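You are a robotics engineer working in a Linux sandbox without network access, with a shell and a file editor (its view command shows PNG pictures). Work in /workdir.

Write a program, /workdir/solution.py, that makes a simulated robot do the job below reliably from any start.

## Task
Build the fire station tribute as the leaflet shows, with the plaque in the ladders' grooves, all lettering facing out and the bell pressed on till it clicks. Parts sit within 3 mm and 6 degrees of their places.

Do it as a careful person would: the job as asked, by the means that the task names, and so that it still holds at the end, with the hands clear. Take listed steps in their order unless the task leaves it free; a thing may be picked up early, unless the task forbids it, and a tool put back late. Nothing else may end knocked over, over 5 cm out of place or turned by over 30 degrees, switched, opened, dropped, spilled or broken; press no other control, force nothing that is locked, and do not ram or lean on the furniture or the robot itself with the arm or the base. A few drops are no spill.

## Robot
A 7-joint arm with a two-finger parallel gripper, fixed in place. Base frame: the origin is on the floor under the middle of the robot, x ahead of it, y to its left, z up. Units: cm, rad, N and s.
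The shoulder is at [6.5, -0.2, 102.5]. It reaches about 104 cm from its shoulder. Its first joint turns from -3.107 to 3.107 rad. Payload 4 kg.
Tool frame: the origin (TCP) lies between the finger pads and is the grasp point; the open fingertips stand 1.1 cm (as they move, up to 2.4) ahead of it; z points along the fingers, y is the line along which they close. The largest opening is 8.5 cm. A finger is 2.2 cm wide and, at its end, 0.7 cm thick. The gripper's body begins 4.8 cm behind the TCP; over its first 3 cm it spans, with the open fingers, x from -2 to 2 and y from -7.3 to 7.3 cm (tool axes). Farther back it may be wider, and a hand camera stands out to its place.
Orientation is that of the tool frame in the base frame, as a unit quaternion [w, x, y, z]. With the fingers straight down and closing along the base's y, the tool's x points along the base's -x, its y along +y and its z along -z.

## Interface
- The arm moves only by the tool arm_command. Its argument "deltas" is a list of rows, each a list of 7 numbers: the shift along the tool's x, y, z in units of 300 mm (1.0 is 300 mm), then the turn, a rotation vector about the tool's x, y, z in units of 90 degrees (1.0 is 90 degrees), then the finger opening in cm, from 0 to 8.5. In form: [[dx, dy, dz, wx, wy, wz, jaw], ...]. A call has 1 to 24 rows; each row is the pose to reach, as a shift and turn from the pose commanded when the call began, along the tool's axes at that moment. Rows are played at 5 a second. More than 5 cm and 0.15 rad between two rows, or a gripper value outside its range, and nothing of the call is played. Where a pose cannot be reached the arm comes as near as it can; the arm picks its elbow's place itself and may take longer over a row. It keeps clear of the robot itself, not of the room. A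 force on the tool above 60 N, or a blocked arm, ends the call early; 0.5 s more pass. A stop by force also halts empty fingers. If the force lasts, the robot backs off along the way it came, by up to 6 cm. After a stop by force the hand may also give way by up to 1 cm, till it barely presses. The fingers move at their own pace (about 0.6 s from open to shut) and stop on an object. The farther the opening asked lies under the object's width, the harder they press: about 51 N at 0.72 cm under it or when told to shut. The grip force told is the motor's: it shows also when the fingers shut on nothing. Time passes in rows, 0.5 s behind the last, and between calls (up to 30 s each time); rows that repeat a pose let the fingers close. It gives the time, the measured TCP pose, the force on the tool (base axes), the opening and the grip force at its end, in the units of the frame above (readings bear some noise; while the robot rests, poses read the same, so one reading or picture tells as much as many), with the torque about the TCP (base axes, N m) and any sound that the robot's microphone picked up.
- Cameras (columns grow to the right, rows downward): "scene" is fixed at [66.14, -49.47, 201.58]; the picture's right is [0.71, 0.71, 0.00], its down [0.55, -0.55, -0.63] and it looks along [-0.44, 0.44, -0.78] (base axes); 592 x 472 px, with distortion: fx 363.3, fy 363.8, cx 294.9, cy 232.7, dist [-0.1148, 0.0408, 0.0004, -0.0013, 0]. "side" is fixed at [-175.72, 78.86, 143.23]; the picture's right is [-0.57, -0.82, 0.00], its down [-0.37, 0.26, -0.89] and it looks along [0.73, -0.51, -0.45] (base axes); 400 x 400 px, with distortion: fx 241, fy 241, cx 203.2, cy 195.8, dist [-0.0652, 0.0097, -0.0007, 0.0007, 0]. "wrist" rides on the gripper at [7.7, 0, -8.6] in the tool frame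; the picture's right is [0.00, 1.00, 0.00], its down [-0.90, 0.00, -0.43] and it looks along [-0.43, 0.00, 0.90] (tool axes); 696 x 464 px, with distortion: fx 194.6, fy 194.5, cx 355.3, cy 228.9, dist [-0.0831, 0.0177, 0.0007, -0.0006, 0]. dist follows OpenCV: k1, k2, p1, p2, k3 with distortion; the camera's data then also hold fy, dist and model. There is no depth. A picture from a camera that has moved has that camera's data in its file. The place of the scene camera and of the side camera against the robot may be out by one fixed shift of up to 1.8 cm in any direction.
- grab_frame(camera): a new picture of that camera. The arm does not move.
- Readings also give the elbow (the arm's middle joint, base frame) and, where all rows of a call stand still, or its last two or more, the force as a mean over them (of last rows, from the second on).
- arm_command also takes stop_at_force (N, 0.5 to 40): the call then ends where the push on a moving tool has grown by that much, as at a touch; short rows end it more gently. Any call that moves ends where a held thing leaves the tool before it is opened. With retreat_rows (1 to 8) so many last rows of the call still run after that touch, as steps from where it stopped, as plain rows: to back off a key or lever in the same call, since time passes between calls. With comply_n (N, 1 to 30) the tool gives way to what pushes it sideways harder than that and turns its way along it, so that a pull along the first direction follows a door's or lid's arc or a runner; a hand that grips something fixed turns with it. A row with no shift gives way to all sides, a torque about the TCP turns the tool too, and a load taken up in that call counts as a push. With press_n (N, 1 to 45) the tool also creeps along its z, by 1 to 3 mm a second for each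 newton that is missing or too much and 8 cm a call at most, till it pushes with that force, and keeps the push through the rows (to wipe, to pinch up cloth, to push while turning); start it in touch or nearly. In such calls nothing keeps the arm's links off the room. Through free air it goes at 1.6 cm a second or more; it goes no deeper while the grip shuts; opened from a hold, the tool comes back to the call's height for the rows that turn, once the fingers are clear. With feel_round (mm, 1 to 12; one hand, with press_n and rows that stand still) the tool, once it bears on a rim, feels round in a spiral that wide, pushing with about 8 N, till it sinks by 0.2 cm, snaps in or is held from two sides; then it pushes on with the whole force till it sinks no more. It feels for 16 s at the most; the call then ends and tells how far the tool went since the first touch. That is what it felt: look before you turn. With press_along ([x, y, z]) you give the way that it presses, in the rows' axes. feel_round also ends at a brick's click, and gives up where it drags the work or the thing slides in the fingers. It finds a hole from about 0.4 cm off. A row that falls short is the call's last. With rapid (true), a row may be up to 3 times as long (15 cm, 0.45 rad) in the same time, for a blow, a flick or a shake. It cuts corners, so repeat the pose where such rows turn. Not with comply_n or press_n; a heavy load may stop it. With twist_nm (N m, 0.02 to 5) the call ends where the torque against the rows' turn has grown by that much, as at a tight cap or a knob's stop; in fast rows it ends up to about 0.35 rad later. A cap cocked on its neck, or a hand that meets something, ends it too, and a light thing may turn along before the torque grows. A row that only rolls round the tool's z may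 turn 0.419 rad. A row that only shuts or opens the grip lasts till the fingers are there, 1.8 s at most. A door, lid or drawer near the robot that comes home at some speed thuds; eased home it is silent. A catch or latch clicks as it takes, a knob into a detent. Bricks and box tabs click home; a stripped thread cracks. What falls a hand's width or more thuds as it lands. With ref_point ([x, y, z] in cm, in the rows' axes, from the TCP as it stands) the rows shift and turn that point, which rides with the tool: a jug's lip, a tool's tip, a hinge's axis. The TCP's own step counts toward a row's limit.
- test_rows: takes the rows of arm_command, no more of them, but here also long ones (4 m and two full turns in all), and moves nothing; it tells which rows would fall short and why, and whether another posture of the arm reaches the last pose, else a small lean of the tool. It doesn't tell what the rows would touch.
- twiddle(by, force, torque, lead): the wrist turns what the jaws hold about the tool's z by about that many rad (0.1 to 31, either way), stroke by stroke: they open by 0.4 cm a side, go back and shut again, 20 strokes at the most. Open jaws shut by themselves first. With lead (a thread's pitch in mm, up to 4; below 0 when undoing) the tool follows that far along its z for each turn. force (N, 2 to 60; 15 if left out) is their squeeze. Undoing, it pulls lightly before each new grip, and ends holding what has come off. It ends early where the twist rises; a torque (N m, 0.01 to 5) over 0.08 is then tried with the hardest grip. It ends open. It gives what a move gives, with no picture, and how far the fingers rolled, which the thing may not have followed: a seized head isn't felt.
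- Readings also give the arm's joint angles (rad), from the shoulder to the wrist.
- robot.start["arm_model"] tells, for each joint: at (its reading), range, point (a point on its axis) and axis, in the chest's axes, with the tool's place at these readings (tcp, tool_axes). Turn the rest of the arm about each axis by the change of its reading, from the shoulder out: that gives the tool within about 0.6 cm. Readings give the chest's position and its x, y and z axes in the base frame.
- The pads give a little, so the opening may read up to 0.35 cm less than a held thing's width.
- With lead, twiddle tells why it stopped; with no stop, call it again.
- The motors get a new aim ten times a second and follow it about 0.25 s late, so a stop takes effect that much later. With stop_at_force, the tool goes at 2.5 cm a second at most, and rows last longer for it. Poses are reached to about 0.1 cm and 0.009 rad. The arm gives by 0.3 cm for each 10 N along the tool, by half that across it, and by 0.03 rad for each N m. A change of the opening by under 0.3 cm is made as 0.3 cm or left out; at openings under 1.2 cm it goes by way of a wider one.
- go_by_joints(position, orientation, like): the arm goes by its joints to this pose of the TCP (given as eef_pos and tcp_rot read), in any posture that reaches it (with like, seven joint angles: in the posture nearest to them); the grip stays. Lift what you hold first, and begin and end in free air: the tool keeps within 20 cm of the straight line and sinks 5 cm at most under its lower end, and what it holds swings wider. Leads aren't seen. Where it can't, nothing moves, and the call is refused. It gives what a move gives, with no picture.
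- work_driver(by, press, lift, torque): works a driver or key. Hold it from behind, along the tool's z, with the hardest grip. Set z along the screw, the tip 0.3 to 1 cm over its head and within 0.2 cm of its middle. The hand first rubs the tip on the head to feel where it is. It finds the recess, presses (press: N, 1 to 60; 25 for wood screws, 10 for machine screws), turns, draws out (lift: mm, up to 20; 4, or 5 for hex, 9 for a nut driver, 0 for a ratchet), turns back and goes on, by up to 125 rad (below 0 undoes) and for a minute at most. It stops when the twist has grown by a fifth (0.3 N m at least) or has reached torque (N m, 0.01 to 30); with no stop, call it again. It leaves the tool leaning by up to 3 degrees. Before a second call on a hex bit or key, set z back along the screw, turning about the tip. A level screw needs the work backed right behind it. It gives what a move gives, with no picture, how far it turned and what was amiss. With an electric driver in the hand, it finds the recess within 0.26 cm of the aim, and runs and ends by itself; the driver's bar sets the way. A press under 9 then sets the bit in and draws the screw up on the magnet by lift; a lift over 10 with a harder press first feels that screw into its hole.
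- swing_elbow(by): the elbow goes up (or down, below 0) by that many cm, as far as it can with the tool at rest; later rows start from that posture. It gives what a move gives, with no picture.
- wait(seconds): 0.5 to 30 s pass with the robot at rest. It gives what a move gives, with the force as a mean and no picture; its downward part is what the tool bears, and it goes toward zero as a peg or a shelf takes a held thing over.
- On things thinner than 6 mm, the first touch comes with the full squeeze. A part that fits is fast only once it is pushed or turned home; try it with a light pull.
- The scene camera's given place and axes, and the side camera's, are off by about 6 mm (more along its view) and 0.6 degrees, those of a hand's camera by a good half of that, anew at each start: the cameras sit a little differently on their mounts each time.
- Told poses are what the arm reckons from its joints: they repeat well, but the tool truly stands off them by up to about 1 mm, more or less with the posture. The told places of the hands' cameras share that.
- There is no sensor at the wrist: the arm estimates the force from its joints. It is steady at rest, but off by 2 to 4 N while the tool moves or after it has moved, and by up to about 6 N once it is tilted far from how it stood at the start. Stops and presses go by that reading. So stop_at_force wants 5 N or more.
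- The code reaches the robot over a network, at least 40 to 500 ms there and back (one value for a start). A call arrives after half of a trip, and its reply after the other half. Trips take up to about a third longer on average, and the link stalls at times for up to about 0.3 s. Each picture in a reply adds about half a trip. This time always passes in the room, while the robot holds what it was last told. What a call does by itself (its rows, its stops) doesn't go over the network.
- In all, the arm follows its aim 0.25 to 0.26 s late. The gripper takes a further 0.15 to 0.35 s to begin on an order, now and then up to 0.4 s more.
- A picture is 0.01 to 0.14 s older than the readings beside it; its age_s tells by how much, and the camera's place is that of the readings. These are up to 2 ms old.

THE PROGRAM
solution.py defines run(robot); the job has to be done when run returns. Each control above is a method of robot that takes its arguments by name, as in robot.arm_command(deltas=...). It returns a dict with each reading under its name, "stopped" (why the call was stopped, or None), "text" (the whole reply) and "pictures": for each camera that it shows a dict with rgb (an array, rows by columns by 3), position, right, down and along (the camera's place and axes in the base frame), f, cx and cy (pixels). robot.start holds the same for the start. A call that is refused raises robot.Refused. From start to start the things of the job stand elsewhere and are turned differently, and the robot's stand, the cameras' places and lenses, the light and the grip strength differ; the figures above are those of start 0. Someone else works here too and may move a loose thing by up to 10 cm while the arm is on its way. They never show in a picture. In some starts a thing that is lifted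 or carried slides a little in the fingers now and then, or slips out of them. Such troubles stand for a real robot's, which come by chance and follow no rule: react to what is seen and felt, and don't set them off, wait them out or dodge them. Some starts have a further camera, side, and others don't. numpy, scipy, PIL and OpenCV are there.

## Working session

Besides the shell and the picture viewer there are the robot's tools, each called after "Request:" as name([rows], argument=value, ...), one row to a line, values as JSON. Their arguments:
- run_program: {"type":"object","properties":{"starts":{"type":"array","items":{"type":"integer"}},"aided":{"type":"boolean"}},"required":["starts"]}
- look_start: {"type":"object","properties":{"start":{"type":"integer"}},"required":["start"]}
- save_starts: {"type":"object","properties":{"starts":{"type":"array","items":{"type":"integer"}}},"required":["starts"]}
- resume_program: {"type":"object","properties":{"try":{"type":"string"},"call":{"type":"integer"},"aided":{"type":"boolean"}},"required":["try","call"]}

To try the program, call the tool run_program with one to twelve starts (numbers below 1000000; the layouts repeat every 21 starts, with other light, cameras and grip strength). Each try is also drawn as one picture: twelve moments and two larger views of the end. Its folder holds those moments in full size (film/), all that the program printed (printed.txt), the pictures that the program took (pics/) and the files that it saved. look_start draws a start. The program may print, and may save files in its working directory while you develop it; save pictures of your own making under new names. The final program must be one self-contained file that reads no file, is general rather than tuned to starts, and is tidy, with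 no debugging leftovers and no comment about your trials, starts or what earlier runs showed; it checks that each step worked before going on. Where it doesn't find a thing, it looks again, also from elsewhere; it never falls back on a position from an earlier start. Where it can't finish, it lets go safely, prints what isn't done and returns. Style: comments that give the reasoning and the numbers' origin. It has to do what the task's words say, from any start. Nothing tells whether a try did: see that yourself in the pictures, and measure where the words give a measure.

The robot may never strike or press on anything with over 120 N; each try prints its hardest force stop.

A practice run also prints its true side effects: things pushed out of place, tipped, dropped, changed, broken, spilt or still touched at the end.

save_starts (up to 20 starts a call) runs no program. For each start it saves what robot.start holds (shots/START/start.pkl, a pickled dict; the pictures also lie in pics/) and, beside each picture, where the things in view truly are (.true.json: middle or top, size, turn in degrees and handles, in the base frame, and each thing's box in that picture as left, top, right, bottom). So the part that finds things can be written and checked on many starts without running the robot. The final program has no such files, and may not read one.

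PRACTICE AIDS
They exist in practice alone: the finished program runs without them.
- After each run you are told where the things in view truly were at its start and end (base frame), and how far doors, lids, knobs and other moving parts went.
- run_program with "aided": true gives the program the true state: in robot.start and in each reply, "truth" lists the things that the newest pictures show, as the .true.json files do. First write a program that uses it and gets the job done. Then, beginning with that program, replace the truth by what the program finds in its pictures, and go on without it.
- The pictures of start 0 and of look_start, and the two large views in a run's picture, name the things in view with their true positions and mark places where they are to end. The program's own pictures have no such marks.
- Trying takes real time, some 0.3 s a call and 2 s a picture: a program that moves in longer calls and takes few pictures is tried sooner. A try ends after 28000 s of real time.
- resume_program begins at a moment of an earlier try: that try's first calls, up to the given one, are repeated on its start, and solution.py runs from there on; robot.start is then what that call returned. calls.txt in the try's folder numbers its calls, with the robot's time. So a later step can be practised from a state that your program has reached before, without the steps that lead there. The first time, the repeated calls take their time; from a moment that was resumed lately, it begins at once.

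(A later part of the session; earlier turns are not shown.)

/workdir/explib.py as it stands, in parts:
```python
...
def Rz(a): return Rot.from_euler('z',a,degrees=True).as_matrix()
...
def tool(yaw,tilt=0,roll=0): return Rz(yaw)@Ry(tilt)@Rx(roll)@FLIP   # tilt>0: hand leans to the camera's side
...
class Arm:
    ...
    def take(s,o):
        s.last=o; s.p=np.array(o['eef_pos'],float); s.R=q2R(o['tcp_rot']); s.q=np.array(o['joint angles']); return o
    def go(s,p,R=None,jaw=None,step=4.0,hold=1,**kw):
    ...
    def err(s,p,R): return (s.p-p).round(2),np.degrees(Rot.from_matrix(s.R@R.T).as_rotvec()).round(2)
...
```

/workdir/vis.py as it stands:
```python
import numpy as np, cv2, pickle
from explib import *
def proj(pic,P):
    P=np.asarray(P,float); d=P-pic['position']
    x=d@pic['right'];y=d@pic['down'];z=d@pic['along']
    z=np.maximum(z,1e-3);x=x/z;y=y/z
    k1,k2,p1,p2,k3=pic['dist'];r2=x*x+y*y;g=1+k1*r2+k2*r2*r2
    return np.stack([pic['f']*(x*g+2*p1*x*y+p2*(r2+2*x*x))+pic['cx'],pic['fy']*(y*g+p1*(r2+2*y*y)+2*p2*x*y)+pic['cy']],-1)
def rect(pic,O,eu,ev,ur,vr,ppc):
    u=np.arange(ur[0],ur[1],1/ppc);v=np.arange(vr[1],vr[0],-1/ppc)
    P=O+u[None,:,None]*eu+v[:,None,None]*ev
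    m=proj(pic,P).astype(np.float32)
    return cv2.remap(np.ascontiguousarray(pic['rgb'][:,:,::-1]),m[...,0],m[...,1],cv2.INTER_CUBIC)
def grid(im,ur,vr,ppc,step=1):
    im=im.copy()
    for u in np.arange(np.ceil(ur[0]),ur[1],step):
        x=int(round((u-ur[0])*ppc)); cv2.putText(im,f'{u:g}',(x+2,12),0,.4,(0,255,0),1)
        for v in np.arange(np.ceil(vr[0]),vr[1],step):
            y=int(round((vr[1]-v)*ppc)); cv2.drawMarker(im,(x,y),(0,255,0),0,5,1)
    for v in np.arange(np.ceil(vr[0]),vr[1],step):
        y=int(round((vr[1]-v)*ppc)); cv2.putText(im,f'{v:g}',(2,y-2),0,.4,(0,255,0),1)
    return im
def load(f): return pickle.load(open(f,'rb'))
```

```bash
cd /workdir; head -30 runs/004_start0/printed.txt | sed 's/array//g; s/  */ /g'; python3 -c "
from vis import *
def crop(n,x0,x1,y0,y1,f):
    im=cv2.rotate(load(f'runs/004_start0/{n}.pkl')['pic']['rgb'][:,:,::-1].copy(),cv2.ROTATE_180)[y0:y1,x0:x1]
    return cv2.resize(im,None,fx=f,fy=f,interpolation=cv2.INTER_CUBIC)
cv2.imwrite('pics/m.png',np.vstack([np.hstack([crop(n,280,400,150,270,4) for n in r]) for r in (['c1','c2','c5','e1'],['f0','f2','f3','f5'])]))
B=Rz(-45); O=np.array([49.0,46.2,74.9])
im=rect(load('runs/004_start0/b12.pkl')['pic'],O+[0,0,3.0],B[:,0],B[:,1],(-10,10),(-9,4),70)
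cv2.imwrite('pics/m3.png',grid(im,(-10,10),(-9,4),70))
"
```

```text
0 (([-0.05, -0.08, 0.07]), ([ 0.12, -0.3 , 0.08])) (([0.06, 0.05, 0.05]), ([0.13, 0.32, 0.08])) [ 0.874 0.857 0.188 0.691 -0.148 1.606 1.602] [0.9, -0.8, -0.1]
1 (([ 0. , 0.05, -0.06]), ([ 0.06, -0.15, 0.08])) (([-0.01, 0.06, 0.09]), ([ 0.06, -0.15, 0.08])) [ 0.902 0.899 0.199 0.962 -0.159 1.293 1.623] [0.1, -0.6, 0.7]
2 (([ 0.03, -0.08, -0.08]), ([ 0.06, 0.15, -0.44])) (([-0.04, 0. , 0.05]), ([-0.32, -0.13, 0.18])) [ 1.028 0.927 0.515 0.969 -0.412 1.337 0.188] [0.3, 0.0, 0.3]
3 (([ 0.03, -0.02, 0.03]), ([ 0.19, 0.17, -0.28])) (([ 0. , 0. , -0.08]), ([-0.19, -0.17, 0.33])) [ 1.14 0.99 0.834 0.977 -0.674 1.41 -1.248] [0.4, 0.3, -0.3]
4 (([0.01, 0. , 0.05]), ([ 0.16, -0.02, -0.27])) (([0. , 0. , 0.04]), ([0.09, 0.07, 0.3 ])) [ 1.187 1.037 1.007 0.983 -0.822 1.471 -2.229] [0.5, 0.0, -0.9]
5 (([-0.1 , 0.01, -0.07]), ([-0.05, 0.25, -0.27])) (([0.08, 0. , 0.04]), ([-0.05, 0.25, 0.21])) [ 1.196 1.131 0.977 1.068 -0.883 1.332 -2.18 ] [0.4, 1.4, -1.9]
6 (([-0.01, -0.03, 0.02]), ([-0.09, -0.21, -0.28])) (([-0.02, -0.07, -0.09]), ([-0.09, -0.21, 0.23])) [ 1.143 1.072 0.787 1.077 -0.714 1.243 -1.208] [0.8, 0.0, 0.1]
7 (([0. , 0.06, 0.07]), ([ 0. , 0. , -0.08])) (([ 0.03, 0.08, -0.05]), ([ 0. , 0. , -0.23])) [ 1.019 1.011 0.468 1.061 -0.431 1.161 0.208] [0.1, 0.6, -0.6]
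8 (([-0.02, -0.01, 0.03]), ([ 0.17, -0.19, 0.23])) (([-0.01, -0.02, 0.02]), ([ 0.11, -0.04, 0.08])) [ 0.871 0.977 0.119 1.061 -0.11 1.107 1.602] [-0.1, 0.7, -0.6]
9 (([ 0. , 0.01, -0.02]), ([0. , 0. , 0.06])) (([-0.01, 0.02, -0.02]), ([0. , 0. , 0.06])) [ 0.77 0.988 -0.115 1.047 0.106 1.112 2.522] [0.8, 1.1, -0.8]
10 (([-0. , -0.07, 0.08]), ([ 0.04, 0.11, -0.28])) (([ 0.01, 0.06, -0.07]), ([-0.02, 0.26, 0.33])) [ 0.834 0.908 0.127 1.26 -0.122 0.984 1.674] [1.0, 0.9, -0.2]
11 (([-0.01, 0.01, 0.01]), ([-0.41, -0.08, -0.18])) (([ 0.01, -0.07, 0.01]), ([ 0.42, -0.18, -0.18])) [ 0.89 0.965 0.124 1.126 -0.122 1.051 1.593] [-0.1, -0.2, -1.6]
12 (([ 0.09, -0.01, 0.03]), ([-0.04, 0.11, 0.03])) (([-0.06, 0. , 0.06]), ([-0.09, 0.21, 0.18])) [ 1.126 0.834 0.518 1.532 -0.487 0.909 0.344] [2.0, 2.1, -1.4]
13 (([ 0. , -0. , -0.02]), ([ 0.34, -0.23, 0.03])) (([ 0. , 0.02, -0.03]), ([-0.04, 0.11, 0.03])) [ 1.045 0.834 0.51 1.532 -0.478 0.904 0.412] [1.8, 0.5, -0.9]
14 (([-0.04, 0.05, -0.08]), ([-0.38, -0.28, 0.13])) (([ 0.06, -0.06, 0.04]), ([0.02, 0.26, 0.03])) [ 1.182 0.874 0.524 1.438 -0.492 0.96 0.258] [0.5, 0.4, -0.1]
15 (([ 0.06, -0.01, -0.03]), ([ 0.32, -0.13, -0.18])) (([-0. , 0.06, 0.06]), ([-0.06, 0.15, -0.18])) [ 1.29 1.063 0.867 1.21 -0.794 1.211 -1.21 ] [1.0, 0.3, -0.4]
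16 (([-0.05, 0. , 0.01]), ([ 0. , -0.03, -0.19])) (([-0.01, -0.02, 0. ]), ([0.01, 0.02, 0.44])) [ 1.443 1.173 1.073 1.1 -0.538 1.255 -1.41 ] [1.0, 0.1, -0.2]
17 (([ 0.07, -0.03, 0. ]), ([-0.13, -0.18, -0.12])) (([-0.11, 0.04, 0.02]), ([-0.18, -0.05, -0.15])) [ 0.974 0.707 0.215 1.721 -0.379 0.307 0.281] [2.2, 1.7, -0.1]
18 (([ 0.06, -0.08, -0.03]), ([-0.05, 0.15, -0.01])) (([ 0. , 0.04, -0.02]), ([ 0.04, 0.14, -0.18])) [ 0.387 1.033 -0.513 1.1 0. 1.121 1.676] [2.8, 0.5, -0.6]
19 (([ 0. , 0.06, -0.01]), ([ 0.24, -0.08, 0.38])) (([ 0. , -0.08, -0.01]), ([ 0.16, 0.05, -0.13])) [ 1.012 1. -0.037 1.079 0.483 1.216 1.115] [0.8, -0.4, 0.2]
SHORT 0.4248430793120569 t: 73.6
eef_pos: [47.52, 44.57, 81.54]
tcp_rot: [0.087, 0.892, 0.405, -0.182]
force: [-0.8, -0.3, -1.3]
moment: [0.08, -0.14, -0.04]
finger_gap: 8.53
finger_force: 0.0
joint angles: [0.827, 1.463, -0.152, 0.019, 0.171, 2.065, 0.028]
elbow: [34.71, 30.39, 107.12]
out of reach, approached as far as the arm can: row 3 (row 3: joint 4, 6 at its end (1 is at the shoulder); short by 0.3 cm and 0.14 rad)
```

View /workdir/pics/m.png

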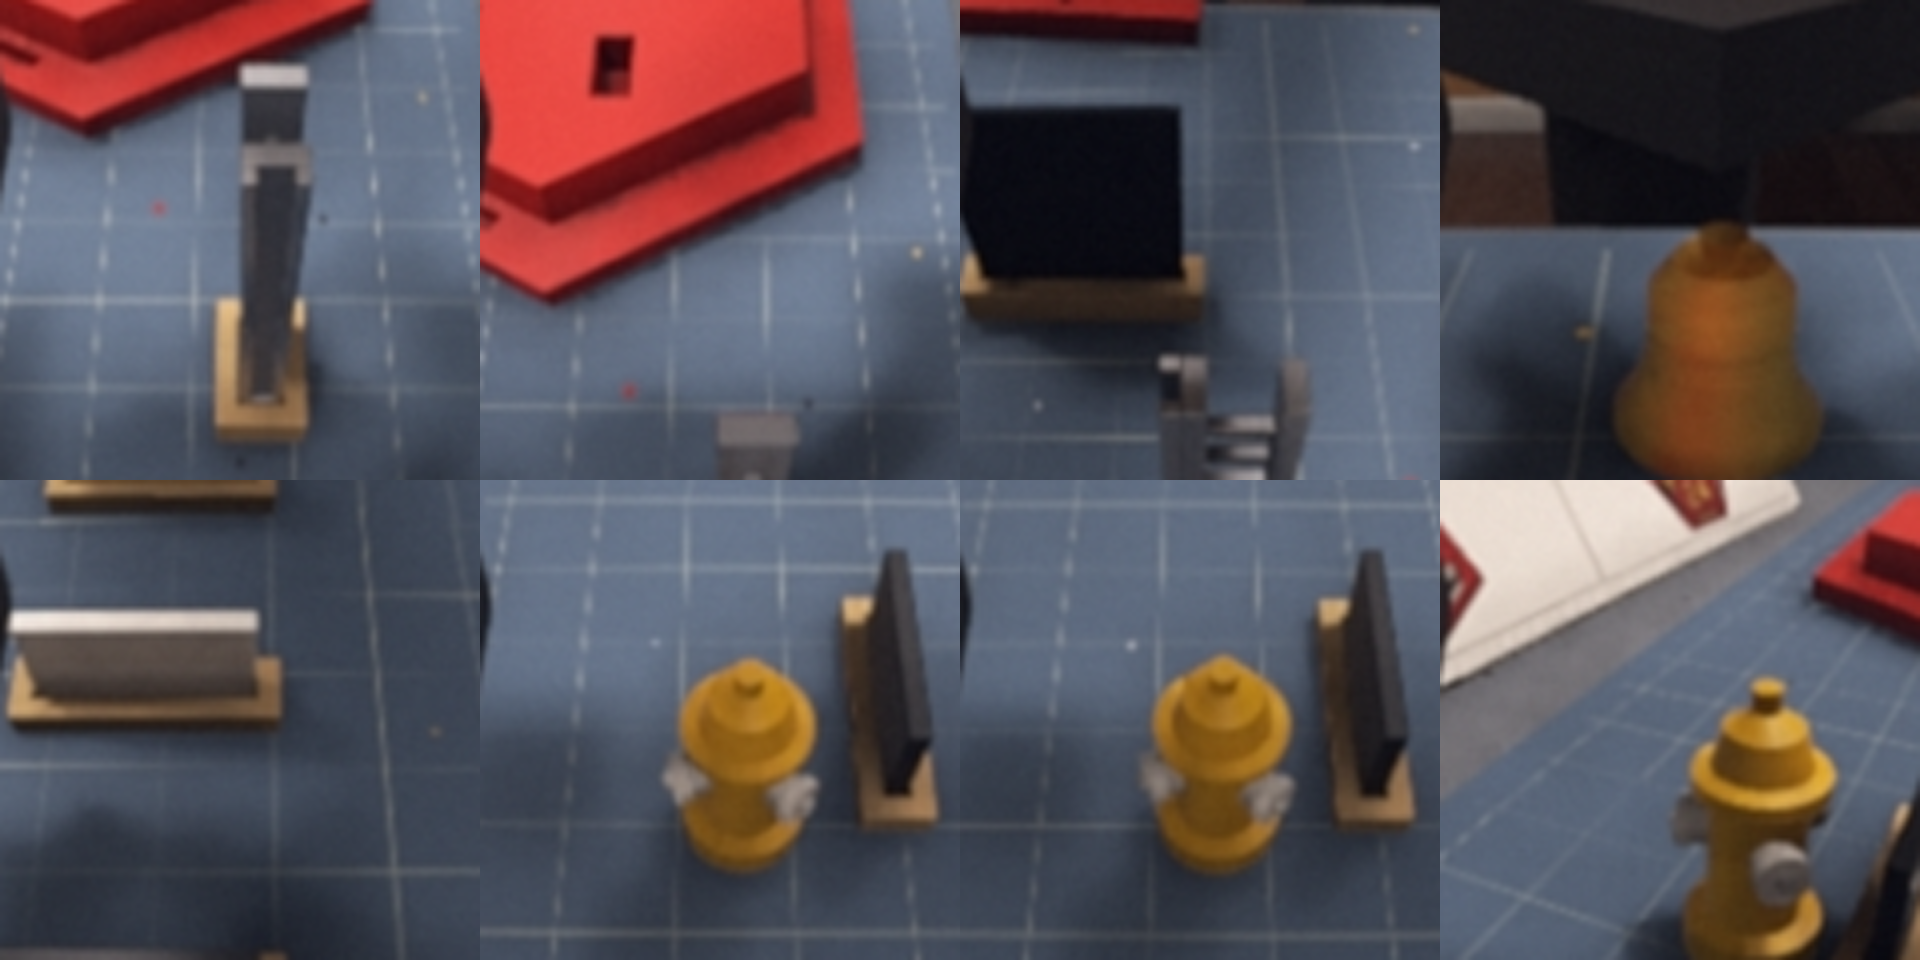

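View /workdir/pics/m3.png

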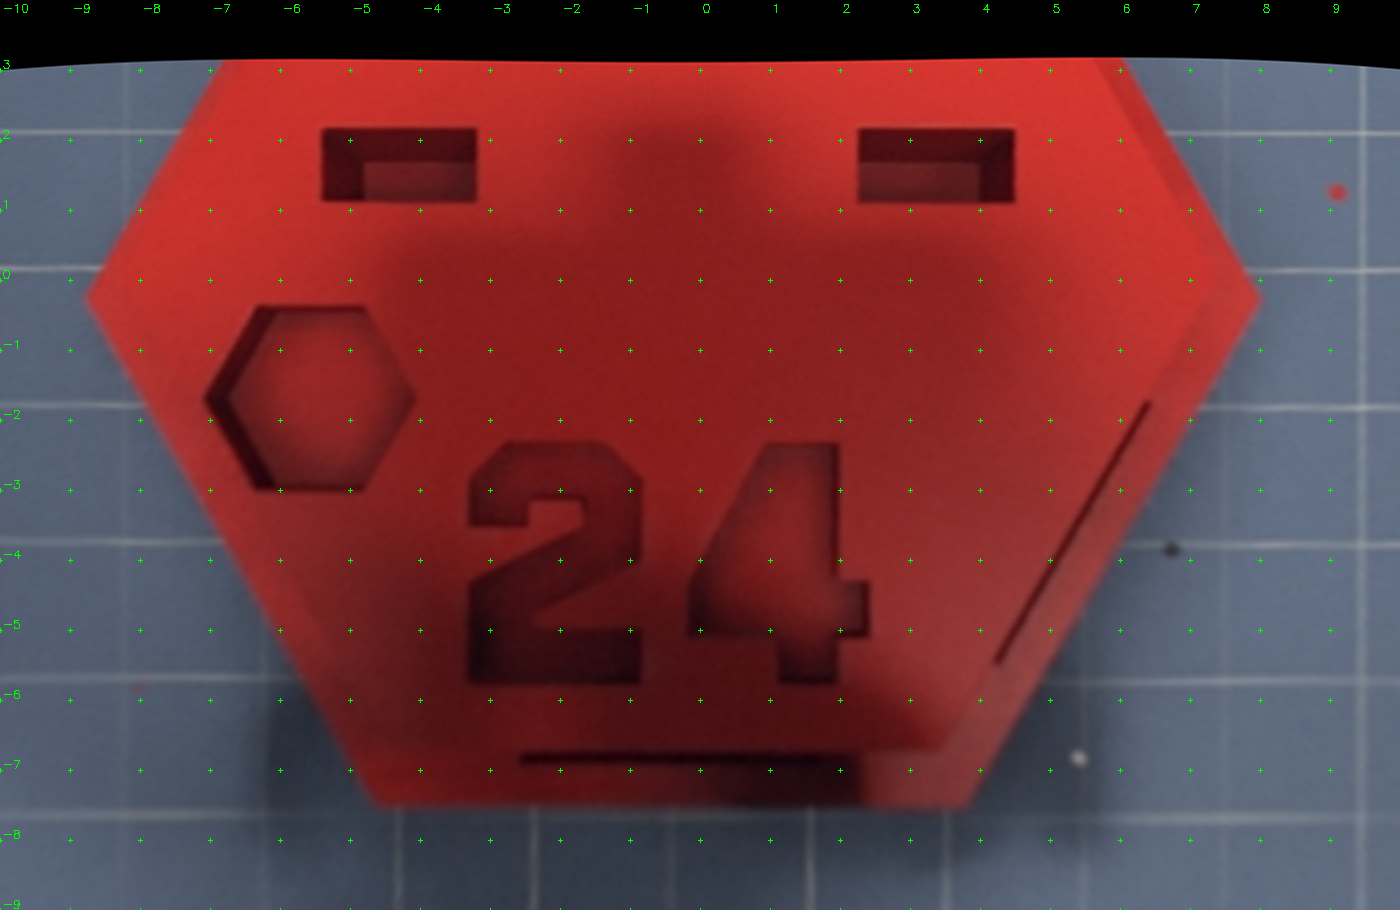

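```bash
cd /workdir; cat explib.py > solution.py; cat >> solution.py <<'E'
def run(robot):
    a=Arm(robot)
    B=Rz(-45); O=np.array([49.0,46.2,74.9])
    def T(yaw,tilt=0): return tool(yaw-45,tilt)
    def W(u,v,z): return O+B@np.array([u,v,z])
    def show(tag,p,R): 
        e=a.err(p,R); print(tag,a.last['t'],B.T.dot(e[0]).round(2),B.T.dot(e[1]).round(2),a.q,a.last['force'])
    a.go(W(0,-4,25),T(180))
    for p,R in ((W(0,-4,14),T(180)),(W(3,-6,10),T(150))):
        a.go(p,R); show('go',p,R)
        for k in range(3): a.take(robot.wait(seconds=0.5)); show('wait',p,R)
        for k in range(3): a.take(robot.arm_command(deltas=[[0,0,0,0,0,0,8.5]]*2)); show('zero',p,R)
    for k in range(10): a.take(robot.arm_command(deltas=[[0.001,0,0,0,0,0,8.5]]*2)); show('x+.03',p,R)
    for k in range(6): a.take(robot.arm_command(deltas=[[-0.001,0,0,0,0,0,8.5]]*2)); show('x-.03',p,R)
    for k in range(8): a.take(robot.arm_command(deltas=[[0,0,0,0,0,0.15/90,8.5]]*2)); show('rz+.15',p,R)
    for k in range(6): a.take(robot.arm_command(deltas=[[0,0,0,0,0.15/90,0,8.5]]*2)); show('ry+.15',p,R)
    for k in range(5): a.take(robot.arm_command(deltas=[[0,0,0.5/30,0,0,0,8.5]]*2)); show('z+.5',p,R)
E
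```

```text
(no output)
```

Request:
run_program(starts=[0])

```text
start 0: the program ran to its end; ended at 50 s after 50 calls; force stops 0; side effects: none; picture: runs/005_start0/film.png
truly, at the start (base frame, cm): black name plate middle [33.8, 62.8, 76.4], turned -45.0 degrees; gold name plate middle [23.9, 52.9, 76.4], turned -45.0 degrees; white name plate middle [28.8, 57.8, 76.4], turned -45.0 degrees; gold number two block middle [15.5, 53.2, 75.6], turned -93.0 degrees; gold number four block middle [62.8, 21.1, 75.6], turned 107.0 degrees; grooved model ladder middle [64.9, 37.3, 79.7], turned -45.0 degrees; grooved model ladder middle [70.2, 32.0, 79.7], turned -45.0 degrees; finished plaque middle [61.4, 28.2, 78.6], turned -45.0 degrees; red top beam middle [52.3, 16.1, 75.9], turned -50.0 degrees; yellow model hydrant middle [34.3, 67.1, 77.6], turned 33.0 degrees; gold model bell middle [35.3, 38.7, 76.3], turned 127.0 degrees; blue project board middle [46.2, 43.4, 75.1], turned -45.0 degrees; large red hexagon base middle [49.0, 46.2, 76.4], turned -45.0 degrees
truly, at the end (base frame, cm): black name plate middle [33.8, 62.8, 76.4], turned -45.0 degrees; gold name plate middle [23.9, 52.9, 76.4], turned -45.0 degrees; white name plate middle [28.8, 57.8, 76.4], turned -45.0 degrees; gold number two block middle [15.5, 53.2, 75.6], turned -93.0 degrees; gold number four block middle [62.8, 21.1, 75.6], turned 107.0 degrees; grooved model ladder middle [64.9, 37.3, 79.7], turned -45.0 degrees; grooved model ladder middle [70.2, 32.0, 79.7], turned -45.0 degrees; finished plaque middle [61.4, 28.2, 78.6], turned -45.0 degrees; red top beam middle [52.3, 16.1, 75.9], turned -50.0 degrees; yellow model hydrant middle [34.3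, 67.1, 77.6], turned 33.0 degrees; gold model bell middle [35.3, 38.7, 76.3], turned 127.0 degrees; blue project board middle [46.2, 43.4, 75.1], turned -45.0 degrees; large red hexagon base middle [49.0, 46.2, 76.4], turned -45.0 degrees; leaflet middle [63.3, 69.3, 87.3], turned -49.0 degrees; silver upper ladder middle [50.0, 52.8, 41.6], turned -45.0 degrees; white lower ladder middle [53.8, 56.6, 41.4], turned -45.0 degrees
-0.13  0.12  0.01] [0.18 0.37 0.11] [ 0.922  0.803  0.288  1.318 -0.244  1.051  1.237] [0.0, -0.3, -0.5]
x-.03 32.3 [-0.13  0.12  0.01] [0.18 0.37 0.11] [ 0.923  0.803  0.288  1.318 -0.244  1.051  1.237] [0.0, -0.2, -0.5]
rz+.15 33.3 [-0.13  0.06  0.02] [ 0.18  0.37 -0.37] [ 0.923  0.803  0.29   1.321 -0.246  1.049  1.23 ] [0.7, -0.2, -0.8]
rz+.15 34.2 [-0.13  0.06 -0.02] [ 0.2   0.25 -0.37] [ 0.923  0.803  0.29   1.321 -0.246  1.049  1.23 ] [0.8, -0.2, -0.8]
rz+.15 35.2 [-0.13  0.06 -0.01] [ 0.18  0.37 -0.37] [ 0.923  0.803  0.29   1.321 -0.246  1.049  1.23 ] [0.7, -0.2, -0.8]
rz+.15 36.1 [-0.13  0.06 -0.01] [ 0.18  0.37 -0.37] [ 0.923  0.803  0.29   1.321 -0.246  1.049  1.23 ] [0.7, -0.1, -0.8]
rz+.15 37.1 [-0.13  0.06 -0.02] [ 0.2   0.25 -0.94] [ 0.937  0.806  0.316  1.321 -0.267  1.054  1.236] [0.3, -0.3, -0.3]
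rz+.15 38.0 [-0.13  0.06 -0.01] [ 0.2   0.25 -0.94] [ 0.937  0.805  0.316  1.321 -0.267  1.054  1.236] [0.4, -0.3, -0.3]
rz+.15 39.0 [-0.13  0.06 -0.01] [ 0.2   0.25 -0.94] [ 0.937  0.805  0.316  1.321 -0.267  1.054  1.236] [0.4, -0.3, -0.3]
rz+.15 39.9 [-0.13  0.06 -0.01] [ 0.2   0.25 -1.35] [ 0.937  0.805  0.318  1.321 -0.269  1.054  1.229] [0.5, 0.0, -0.1]
ry+.15 40.9 [-0.13  0.06 -0.01] [ 0.2   0.25 -1.35] [ 0.937  0.805  0.318  1.321 -0.269  1.054  1.229] [0.5, 0.1, -0.1]
ry+.15 41.8 [-0.13  0.06 -0.01] [ 0.2   0.25 -1.35] [ 0.937  0.805  0.318  1.321 -0.269  1.054  1.229] [0.5, 0.1, -0.1]
ry+.15 42.8 [-0.11  0.06  0.  ] [ 0.12  0.83 -1.35] [ 0.93   0.805  0.312  1.321 -0.274  1.054  1.236] [0.4, -0.9, -0.6]
ry+.15 43.7 [-0.13  0.06  0.01] [ 0.12  0.83 -1.35] [ 0.93   0.805  0.312  1.321 -0.274  1.054  1.236] [0.5, -0.8, -0.6]
ry+.15 44.6 [-0.13  0.06  0.  ] [ 0.12  0.83 -1.35] [ 0.93   0.805  0.312  1.321 -0.274  1.054  1.236] [0.4, -0.8, -0.6]
ry+.15 45.6 [-0.13  0.04  0.01] [ 0.57  0.88 -1.35] [ 0.93   0.799  0.311  1.333 -0.276  1.04   1.237] [0.7, 0.3, -0.9]
z+.5 46.6 [-0.11  0.06 -0.52] [ 0.57  0.88 -1.35] [ 0.93   0.806  0.309  1.339 -0.276  1.028  1.239] [1.1, 0.5, -0.2]
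z+.5 47.5 [-0.11  0.08 -1.08] [ 0.57  0.88 -1.35] [ 0.929  0.813  0.305  1.342 -0.278  1.018  1.241] [1.8, 0.3, -0.3]
z+.5 48.5 [-0.13  0.08 -1.51] [ 0.69  0.9  -1.35] [ 0.927  0.819  0.302  1.347 -0.279  1.005  1.241] [2.2, 0.4, -0.7]
z+.5 49.4 [-0.15  0.09 -2.01] [ 0.59  0.77 -1.35] [ 0.927  0.826  0.3    1.351 -0.279  0.997  1.241] [0.9, 0.5, 0.2]
z+.5 50.4 [-0.15  0.08 -2.5 ] [ 0.59  0.77 -1.35] [ 0.925  0.833  0.297  1.354 -0.281  0.984  1.243] [1.2, 0.8, 0.1]
```

```bash
cd /workdir; head -30 runs/005_start0/printed.txt | sed 's/array//g; s/  */ /g'
```

```text
go 3.6 [-0.04 0.02 0.06] [ 0.2 -0.17 0.08] [ 0.918 0.794 0.192 1.178 -0.145 1.18 1.63 ] [1.0, -0.4, -0.7]
wait 4.6 [-0.04 0.04 0.11] [ 0.3 -0.13 0.08] [ 0.916 0.794 0.192 1.176 -0.145 1.18 1.63 ] [1.1, -0.5, -0.6]
wait 5.7 [-0.04 0.04 0.1 ] [ 0.3 -0.13 0.08] [ 0.916 0.794 0.192 1.176 -0.145 1.18 1.63 ] [1.1, -0.5, -0.6]
wait 6.7 [-0.04 0.04 0.1 ] [ 0.3 -0.13 0.08] [ 0.916 0.794 0.192 1.176 -0.145 1.18 1.63 ] [1.0, -0.4, -0.5]
zero 7.7 [-0.04 0.04 0.1 ] [ 0.3 -0.13 0.08] [ 0.916 0.794 0.192 1.176 -0.145 1.18 1.63 ] [1.0, -0.4, -0.6]
zero 8.6 [-0.04 0.04 0.1 ] [ 0.3 -0.13 0.08] [ 0.916 0.794 0.192 1.176 -0.145 1.18 1.63 ] [1.0, -0.4, -0.6]
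zero 9.6 [-0.04 0.04 0.1 ] [ 0.3 -0.13 0.08] [ 0.916 0.794 0.192 1.176 -0.145 1.18 1.63 ] [1.0, -0.4, -0.5]
go 11.1 [-0.01 0.04 -0.02] [ 0.18 0.37 -0.05] [ 0.922 0.801 0.288 1.323 -0.246 1.049 1.239] [0.4, 0.0, -0.4]
wait 12.2 [-0.02 0.04 -0.02] [0.18 0.37 0.11] [ 0.922 0.801 0.288 1.323 -0.244 1.049 1.241] [0.4, 0.0, -0.4]
wait 13.2 [-0.02 0.04 -0.02] [0.18 0.37 0.11] [ 0.922 0.801 0.288 1.323 -0.244 1.049 1.241] [0.4, -0.1, -0.4]
wait 14.3 [-0.02 0.04 -0.02] [0.18 0.37 0.11] [ 0.922 0.801 0.288 1.323 -0.244 1.049 1.241] [0.3, 0.1, -0.4]
zero 15.2 [-0.02 0.04 -0.02] [0.18 0.37 0.11] [ 0.922 0.801 0.288 1.323 -0.244 1.049 1.241] [0.3, 0.0, -0.4]
zero 16.2 [-0.02 0.04 -0.02] [0.18 0.37 0.11] [ 0.922 0.801 0.288 1.323 -0.244 1.049 1.241] [0.4, 0.0, -0.3]
zero 17.1 [-0.02 0.04 -0.02] [0.18 0.37 0.11] [ 0.922 0.801 0.288 1.323 -0.244 1.049 1.241] [0.4, 0.0, -0.4]
x+.03 18.1 [-0.02 0.04 -0.02] [0.18 0.37 0.11] [ 0.922 0.801 0.288 1.323 -0.244 1.049 1.241] [0.4, 0.0, -0.4]
x+.03 19.0 [-0.02 0.04 -0.02] [0.18 0.37 0.11] [ 0.922 0.801 0.288 1.323 -0.244 1.049 1.241] [0.4, 0.0, -0.4]
x+.03 20.0 [-0.13 0.01 -0.01] [0.18 0.37 0.11] [ 0.923 0.801 0.288 1.323 -0.244 1.049 1.239] [0.9, 0.1, -0.1]
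x+.03 20.9 [-0.12 0.01 -0.01] [0.18 0.37 0.11] [ 0.923 0.801 0.288 1.323 -0.244 1.049 1.239] [0.9, 0.1, -0.1]
x+.03 21.9 [-0.15 0.11 -0.01] [0.2 0.25 0.11] [ 0.923 0.805 0.288 1.318 -0.244 1.051 1.237] [0.9, -0.4, -0.3]
x+.03 22.8 [-0.15 0.11 0. ] [0.18 0.37 0.11] [ 0.923 0.803 0.288 1.319 -0.244 1.051 1.237] [0.9, -0.4, -0.3]
x+.03 23.8 [-0.23 0.11 0.01] [0.18 0.37 0.11] [ 0.925 0.803 0.288 1.318 -0.244 1.051 1.236] [0.7, -0.8, -0.2]
x+.03 24.7 [-0.22 0.11 0.01] [0.18 0.37 0.11] [ 0.925 0.803 0.288 1.319 -0.244 1.051 1.236] [0.7, -0.8, -0.2]
x+.03 25.7 [-0.22 0.11 0.01] [0.18 0.37 0.11] [ 0.925 0.803 0.288 1.319 -0.244 1.051 1.236] [0.7, -0.8, -0.2]
x+.03 26.6 [-0.22 0.11 0.01] [0.18 0.37 0.11] [ 0.925 0.803 0.288 1.319 -0.244 1.051 1.236] [0.7, -0.8, -0.2]
x-.03 27.6 [-0.22 0.11 0.01] [0.18 0.37 0.11] [ 0.925 0.803 0.288 1.319 -0.244 1.051 1.236] [0.7, -0.7, -0.3]
x-.03 28.5 [-0.22 0.11 0.01] [0.18 0.37 0.11] [ 0.925 0.803 0.288 1.319 -0.244 1.051 1.236] [0.8, -0.8, -0.3]
x-.03 29.5 [-0.22 0.11 0.01] [0.18 0.37 0.11] [ 0.925 0.803 0.288 1.318 -0.244 1.051 1.236] [0.7, -0.7, -0.2]
x-.03 30.4 [-0.22 0.11 0.01] [0.18 0.37 0.11] [ 0.925 0.803 0.288 1.319 -0.244 1.051 1.236] [0.8, -0.8, -0.2]
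x-.03 31.4 [-0.13 0.12 0.01] [0.18 0.37 0.11] [ 0.922 0.803 0.288 1.318 -0.244 1.051 1.237] [0.0, -0.3, -0.5]
x-.03 32.3 [-0.13 0.12 0.01] [0.18 0.37 0.11] [ 0.923 0.803 0.288 1.318 -0.244 1.051 1.237] [0.0, -0.2, -0.5]
```

```bash
cd /workdir; mkdir -p src; cat > src/a_geom.py <<'E'
import cv2
import numpy as np
from scipy.spatial.transform import Rotation

# ---------------------------------------------------------------------------------------------
# Poses are 4 x 4 matrices.  Lengths are in cm, and angles in degrees unless they are called rad.
# ---------------------------------------------------------------------------------------------

UP = np.array([0.0, 0.0, 1.0])


def shift(x=0.0, y=0.0, z=0.0):
    pose = np.eye(4)
    pose[:3, 3] = x, y, z
    return pose


def spin(rotvec):
    pose = np.eye(4)
    pose[:3, :3] = Rotation.from_rotvec(np.radians(rotvec)).as_matrix()
    return pose


def rot_x(angle):
    return spin([angle, 0, 0])


def rot_y(angle):
    return spin([0, angle, 0])


def rot_z(angle):
    return spin([0, 0, angle])


def inv(pose):
    return np.linalg.inv(pose)


def apply(pose, points):
    return np.asarray(points, float) @ pose[:3, :3].T + pose[:3, 3]


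def step_pose(six):
    """The pose for a shift and a rotation vector."""
    return shift(*six[:3]) @ spin(six[3:])


def pose_step(pose):
    """The shift and rotation vector of a pose."""
    return np.r_[pose[:3, 3], np.degrees(Rotation.from_matrix(pose[:3, :3]).as_rotvec())]


def wrap(angle):
    return (angle + 180) % 360 - 180


def heading(vector):
    return np.degrees(np.arctan2(vector[1], vector[0]))


def norm(vectors):
    return np.linalg.norm(vectors, axis=-1)


def unit(vectors):
    return vectors / np.maximum(norm(vectors), 1e-12)[..., None]


# ---------------------------------------------------------------------------------------------
# Shapes
# ---------------------------------------------------------------------------------------------

class Shape:
    """A solid as flat faces, with the edges that a camera may see.

    An edge row holds its two ends and the normals of the two faces that meet there.  A crease
    shows from every side; any other edge only where it lies on the outline.
    """

    def __init__(self, faces=(), edges=(), crease=()):
        self.faces = [np.asarray(face, float) for face in faces]
        self.edges = np.asarray(edges, float).reshape(-1, 4, 3)
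        self.crease = np.asarray(crease, bool)
        self._triangles = None

    def __add__(self, other):
        return Shape(self.faces + other.faces, np.r_[self.edges, other.edges],
                     np.r_[self.crease, other.crease])

    def at(self, pose):
        edges = self.edges @ pose[:3, :3].T
        edges[:, :2] += pose[:3, 3]
        return Shape([apply(pose, face) for face in self.faces], edges, self.crease)

    @property
    def triangles(self):
        if self._triangles is None:
            self._triangles = np.array([t for face in self.faces for t in triangulate(face)])
        return self._triangles.reshape(-1, 3, 3)


def triangulate(face):
    """Cuts a flat polygon into triangles by clipping its ears."""
    normal = np.cross(face, np.roll(face, -1, 0)).sum(0) if len(face) > 4 else None
    corners, triangles = list(face), []
    while len(corners) > 3:
        for i in range(len(corners)):
            ear = np.array([corners[i - 2], corners[i - 1], corners[i]])
            if normal is None:
                break
            sides = np.roll(ear, -1, 0) - ear
            inside = np.cross(sides, np.array(corners)[:, None] - ear) @ normal > 1e-9
            if np.cross(sides[0], sides[1]) @ normal > 0 and not inside.all(1).any():
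                break
        triangles.append(ear)
        del corners[i - 1]
    return triangles + [np.array(corners)]


def walls(outline):
    """The corners of an anticlockwise outline, the next corners and the outward normals."""
    a = np.c_[np.asarray(outline, float), np.zeros(len(outline))]
    b = np.roll(a, -1, 0)
    return a, b, unit(np.cross(b - a, UP))


def prism(outline, low, high):
    a, b, out = walls(outline)
    lo, hi = low * UP, high * UP
    faces, edges = [a + hi, (a + lo)[::-1]], []
    for i in range(len(a)):
        faces.append([a[i] + lo, b[i] + lo, b[i] + hi, a[i] + hi])
        edges += [[a[i] + hi, b[i] + hi, out[i], UP], [a[i] + lo, b[i] + lo, out[i], -UP],
                  [a[i] + lo, a[i] + hi, out[i], out[i - 1]]]
    return Shape(faces, edges, [True] * len(edges))


def rim(outline, height):
    """The upper edges of a pocket."""
    a, b, out = walls(outline)
    edges = [[a[i] + height * UP, b[i] + height * UP, -out[i], UP] for i in range(len(a))]
    return Shape([], edges, [True] * len(edges))


def rectangle(length, width, x=0.0, y=0.0):
    return np.array([[-1, -1], [1, -1], [1, 1], [-1, 1]]) * [length / 2, width / 2] + [x, y]


def polygon(radius, sides):
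    angles = 2 * np.pi * np.arange(sides) / sides
    return radius * np.c_[np.cos(angles), np.sin(angles)]


def box(length, width, low, high, x=0.0, y=0.0):
    return prism(rectangle(length, width, x, y), low, high)


def lathe(profile, sides=20):
    """A turned solid from (radius, height) pairs, listed from the bottom up."""
    profile = np.array([(0, profile[0][1]), *profile, (0, profile[-1][1])], float)
    rings = [np.c_[polygon(r, sides), np.full(sides, z)] for r, z in profile]
    between = unit(np.c_[polygon(1, sides) + np.roll(polygon(1, sides), -1, 0), np.zeros(sides)])
    normals = [unit(between * dz - UP * dr) for dr, dz in np.diff(profile, axis=0)]
    faces, edges, crease = [rings[1][::-1], rings[-2]], [], []
    for k in range(1, len(profile) - 1):
        # Where the profile bends by under 50 degrees, the shading hardly changes.
        sharp = normals[k - 1][0] @ normals[k][0] < np.cos(np.radians(50))
        for i in range(sides):
            j = (i + 1) % sides
            edges.append([rings[k][i], rings[k][j], normals[k - 1][i], normals[k][i]])
            crease.append(sharp)
            if k < len(profile) - 2:
                faces.append([rings[k][i], rings[k][j], rings[k + 1][j], rings[k + 1][i]])
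                edges.append([rings[k][i], rings[k + 1][i], normals[k][i], normals[k][i - 1]])
                crease.append(False)
    return Shape(faces, edges, crease)


def hidden(eye, points, triangles):
    """Which points have one of the triangles between them and the eye."""
    if not len(triangles) or not len(points):
        return np.zeros(len(points), bool)
    rays = points - eye
    a, b, c = (triangles - eye).transpose(1, 0, 2)
    volume = np.einsum("ij,ij->i", a, np.cross(b, c))
    keep = np.abs(volume) > 1e-9
    a, b, c, volume = a[keep], b[keep], c[keep], volume[keep]
    # A ray is a blend of the three corner rays; it passes the triangle if no share is negative,
    # and ends behind it if they add up to more than one.  0.5 % spares a point its own faces.
    shares = [rays @ (np.cross(p, q).T / volume) for p, q in ((b, c), (c, a), (a, b))]
    through = (shares[0] >= 0) & (shares[1] >= 0) & (shares[2] >= 0)
    return (through & (sum(shares) > 1.005)).any(1)
E
cat > dev.py <<'E'
import glob,pickle,json,sys
for f in sorted(glob.glob('/workdir/src/*.py')): exec(compile(open(f).read(),f,'exec'))
def load(f): return pickle.load(open(f,'rb'))
np.set_printoptions(precision=3,suppress=True,linewidth=170)
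E
python3 -c "
from dev import *
for s in range(20):
    d=load(f'shots/{s}/start.pkl'); p=d['pictures']['wrist']; m=d['arm_model']
    C=np.eye(4); C[:3]=np.c_[p['right'],p['down'],p['along'],p['position']]
    T=np.eye(4); T[:3,:3]=np.array(m['tool_axes']).T; T[:3,3]=d['eef_pos']
    M=inv(T)@C
    if s<8: print(M[:3,3],M[:3,0],M[:3,2],p['f'],p['cx'],p['cy'],p['dist'])
Ms=[]
for i in range(20):
    d=load(f'runs/004_start0/b{i}.pkl'); p=d['pic']
    C=np.eye(4); C[:3]=np.c_[p['right'],p['down'],p['along'],p['position']]
    T=np.eye(4); T[:3,:3]=d['R']; T[:3,3]=d['p']
    Ms.append(pose_step(inv(T)@C))
print(np.mean(Ms,0),np.std(Ms,0))
"

```

```text
[ 7.57   0.018 -8.59 ] [ 0.  1. -0.] [-0.428  0.     0.904] 194.6 355.3 228.9 [-0.083  0.018  0.001 -0.001  0.   ]
[ 7.762 -0.025 -8.598] [-0.001  1.     0.   ] [-0.43  -0.001  0.903] 194.6 355.3 228.9 [-0.083  0.018  0.001 -0.001  0.   ]
[ 7.599 -0.048 -8.592] [-0.001  1.    -0.001] [-0.431  0.     0.902] 194.6 355.3 228.9 [-0.083  0.018  0.001 -0.001  0.   ]
[ 7.641  0.057 -8.609] [ 0.002  1.    -0.   ] [-0.431  0.001  0.902] 194.6 355.3 228.9 [-0.083  0.018  0.001 -0.001  0.   ]
[ 7.74  -0.021 -8.59 ] [ 0.001  1.    -0.001] [-0.429  0.002  0.903] 194.6 355.3 228.9 [-0.083  0.018  0.001 -0.001  0.   ]
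[ 7.679  0.048 -8.591] [-0.001  1.    -0.001] [-0.431  0.001  0.902] 194.6 355.3 228.9 [-0.083  0.018  0.001 -0.001  0.   ]
[ 7.691  0.117 -8.607] [-0.002  1.    -0.   ] [-0.431 -0.     0.902] 194.6 355.3 228.9 [-0.083  0.018  0.001 -0.001  0.   ]
[ 7.601  0.006 -8.599] [0. 1. 0.] [-0.431 -0.     0.902] 194.6 355.3 228.9 [-0.083  0.018  0.001 -0.001  0.   ]
[  7.697   0.018  -8.585 -19.958 -20.022  88.386] [0.057 0.076 0.019 0.113 0.073 0.053]
```

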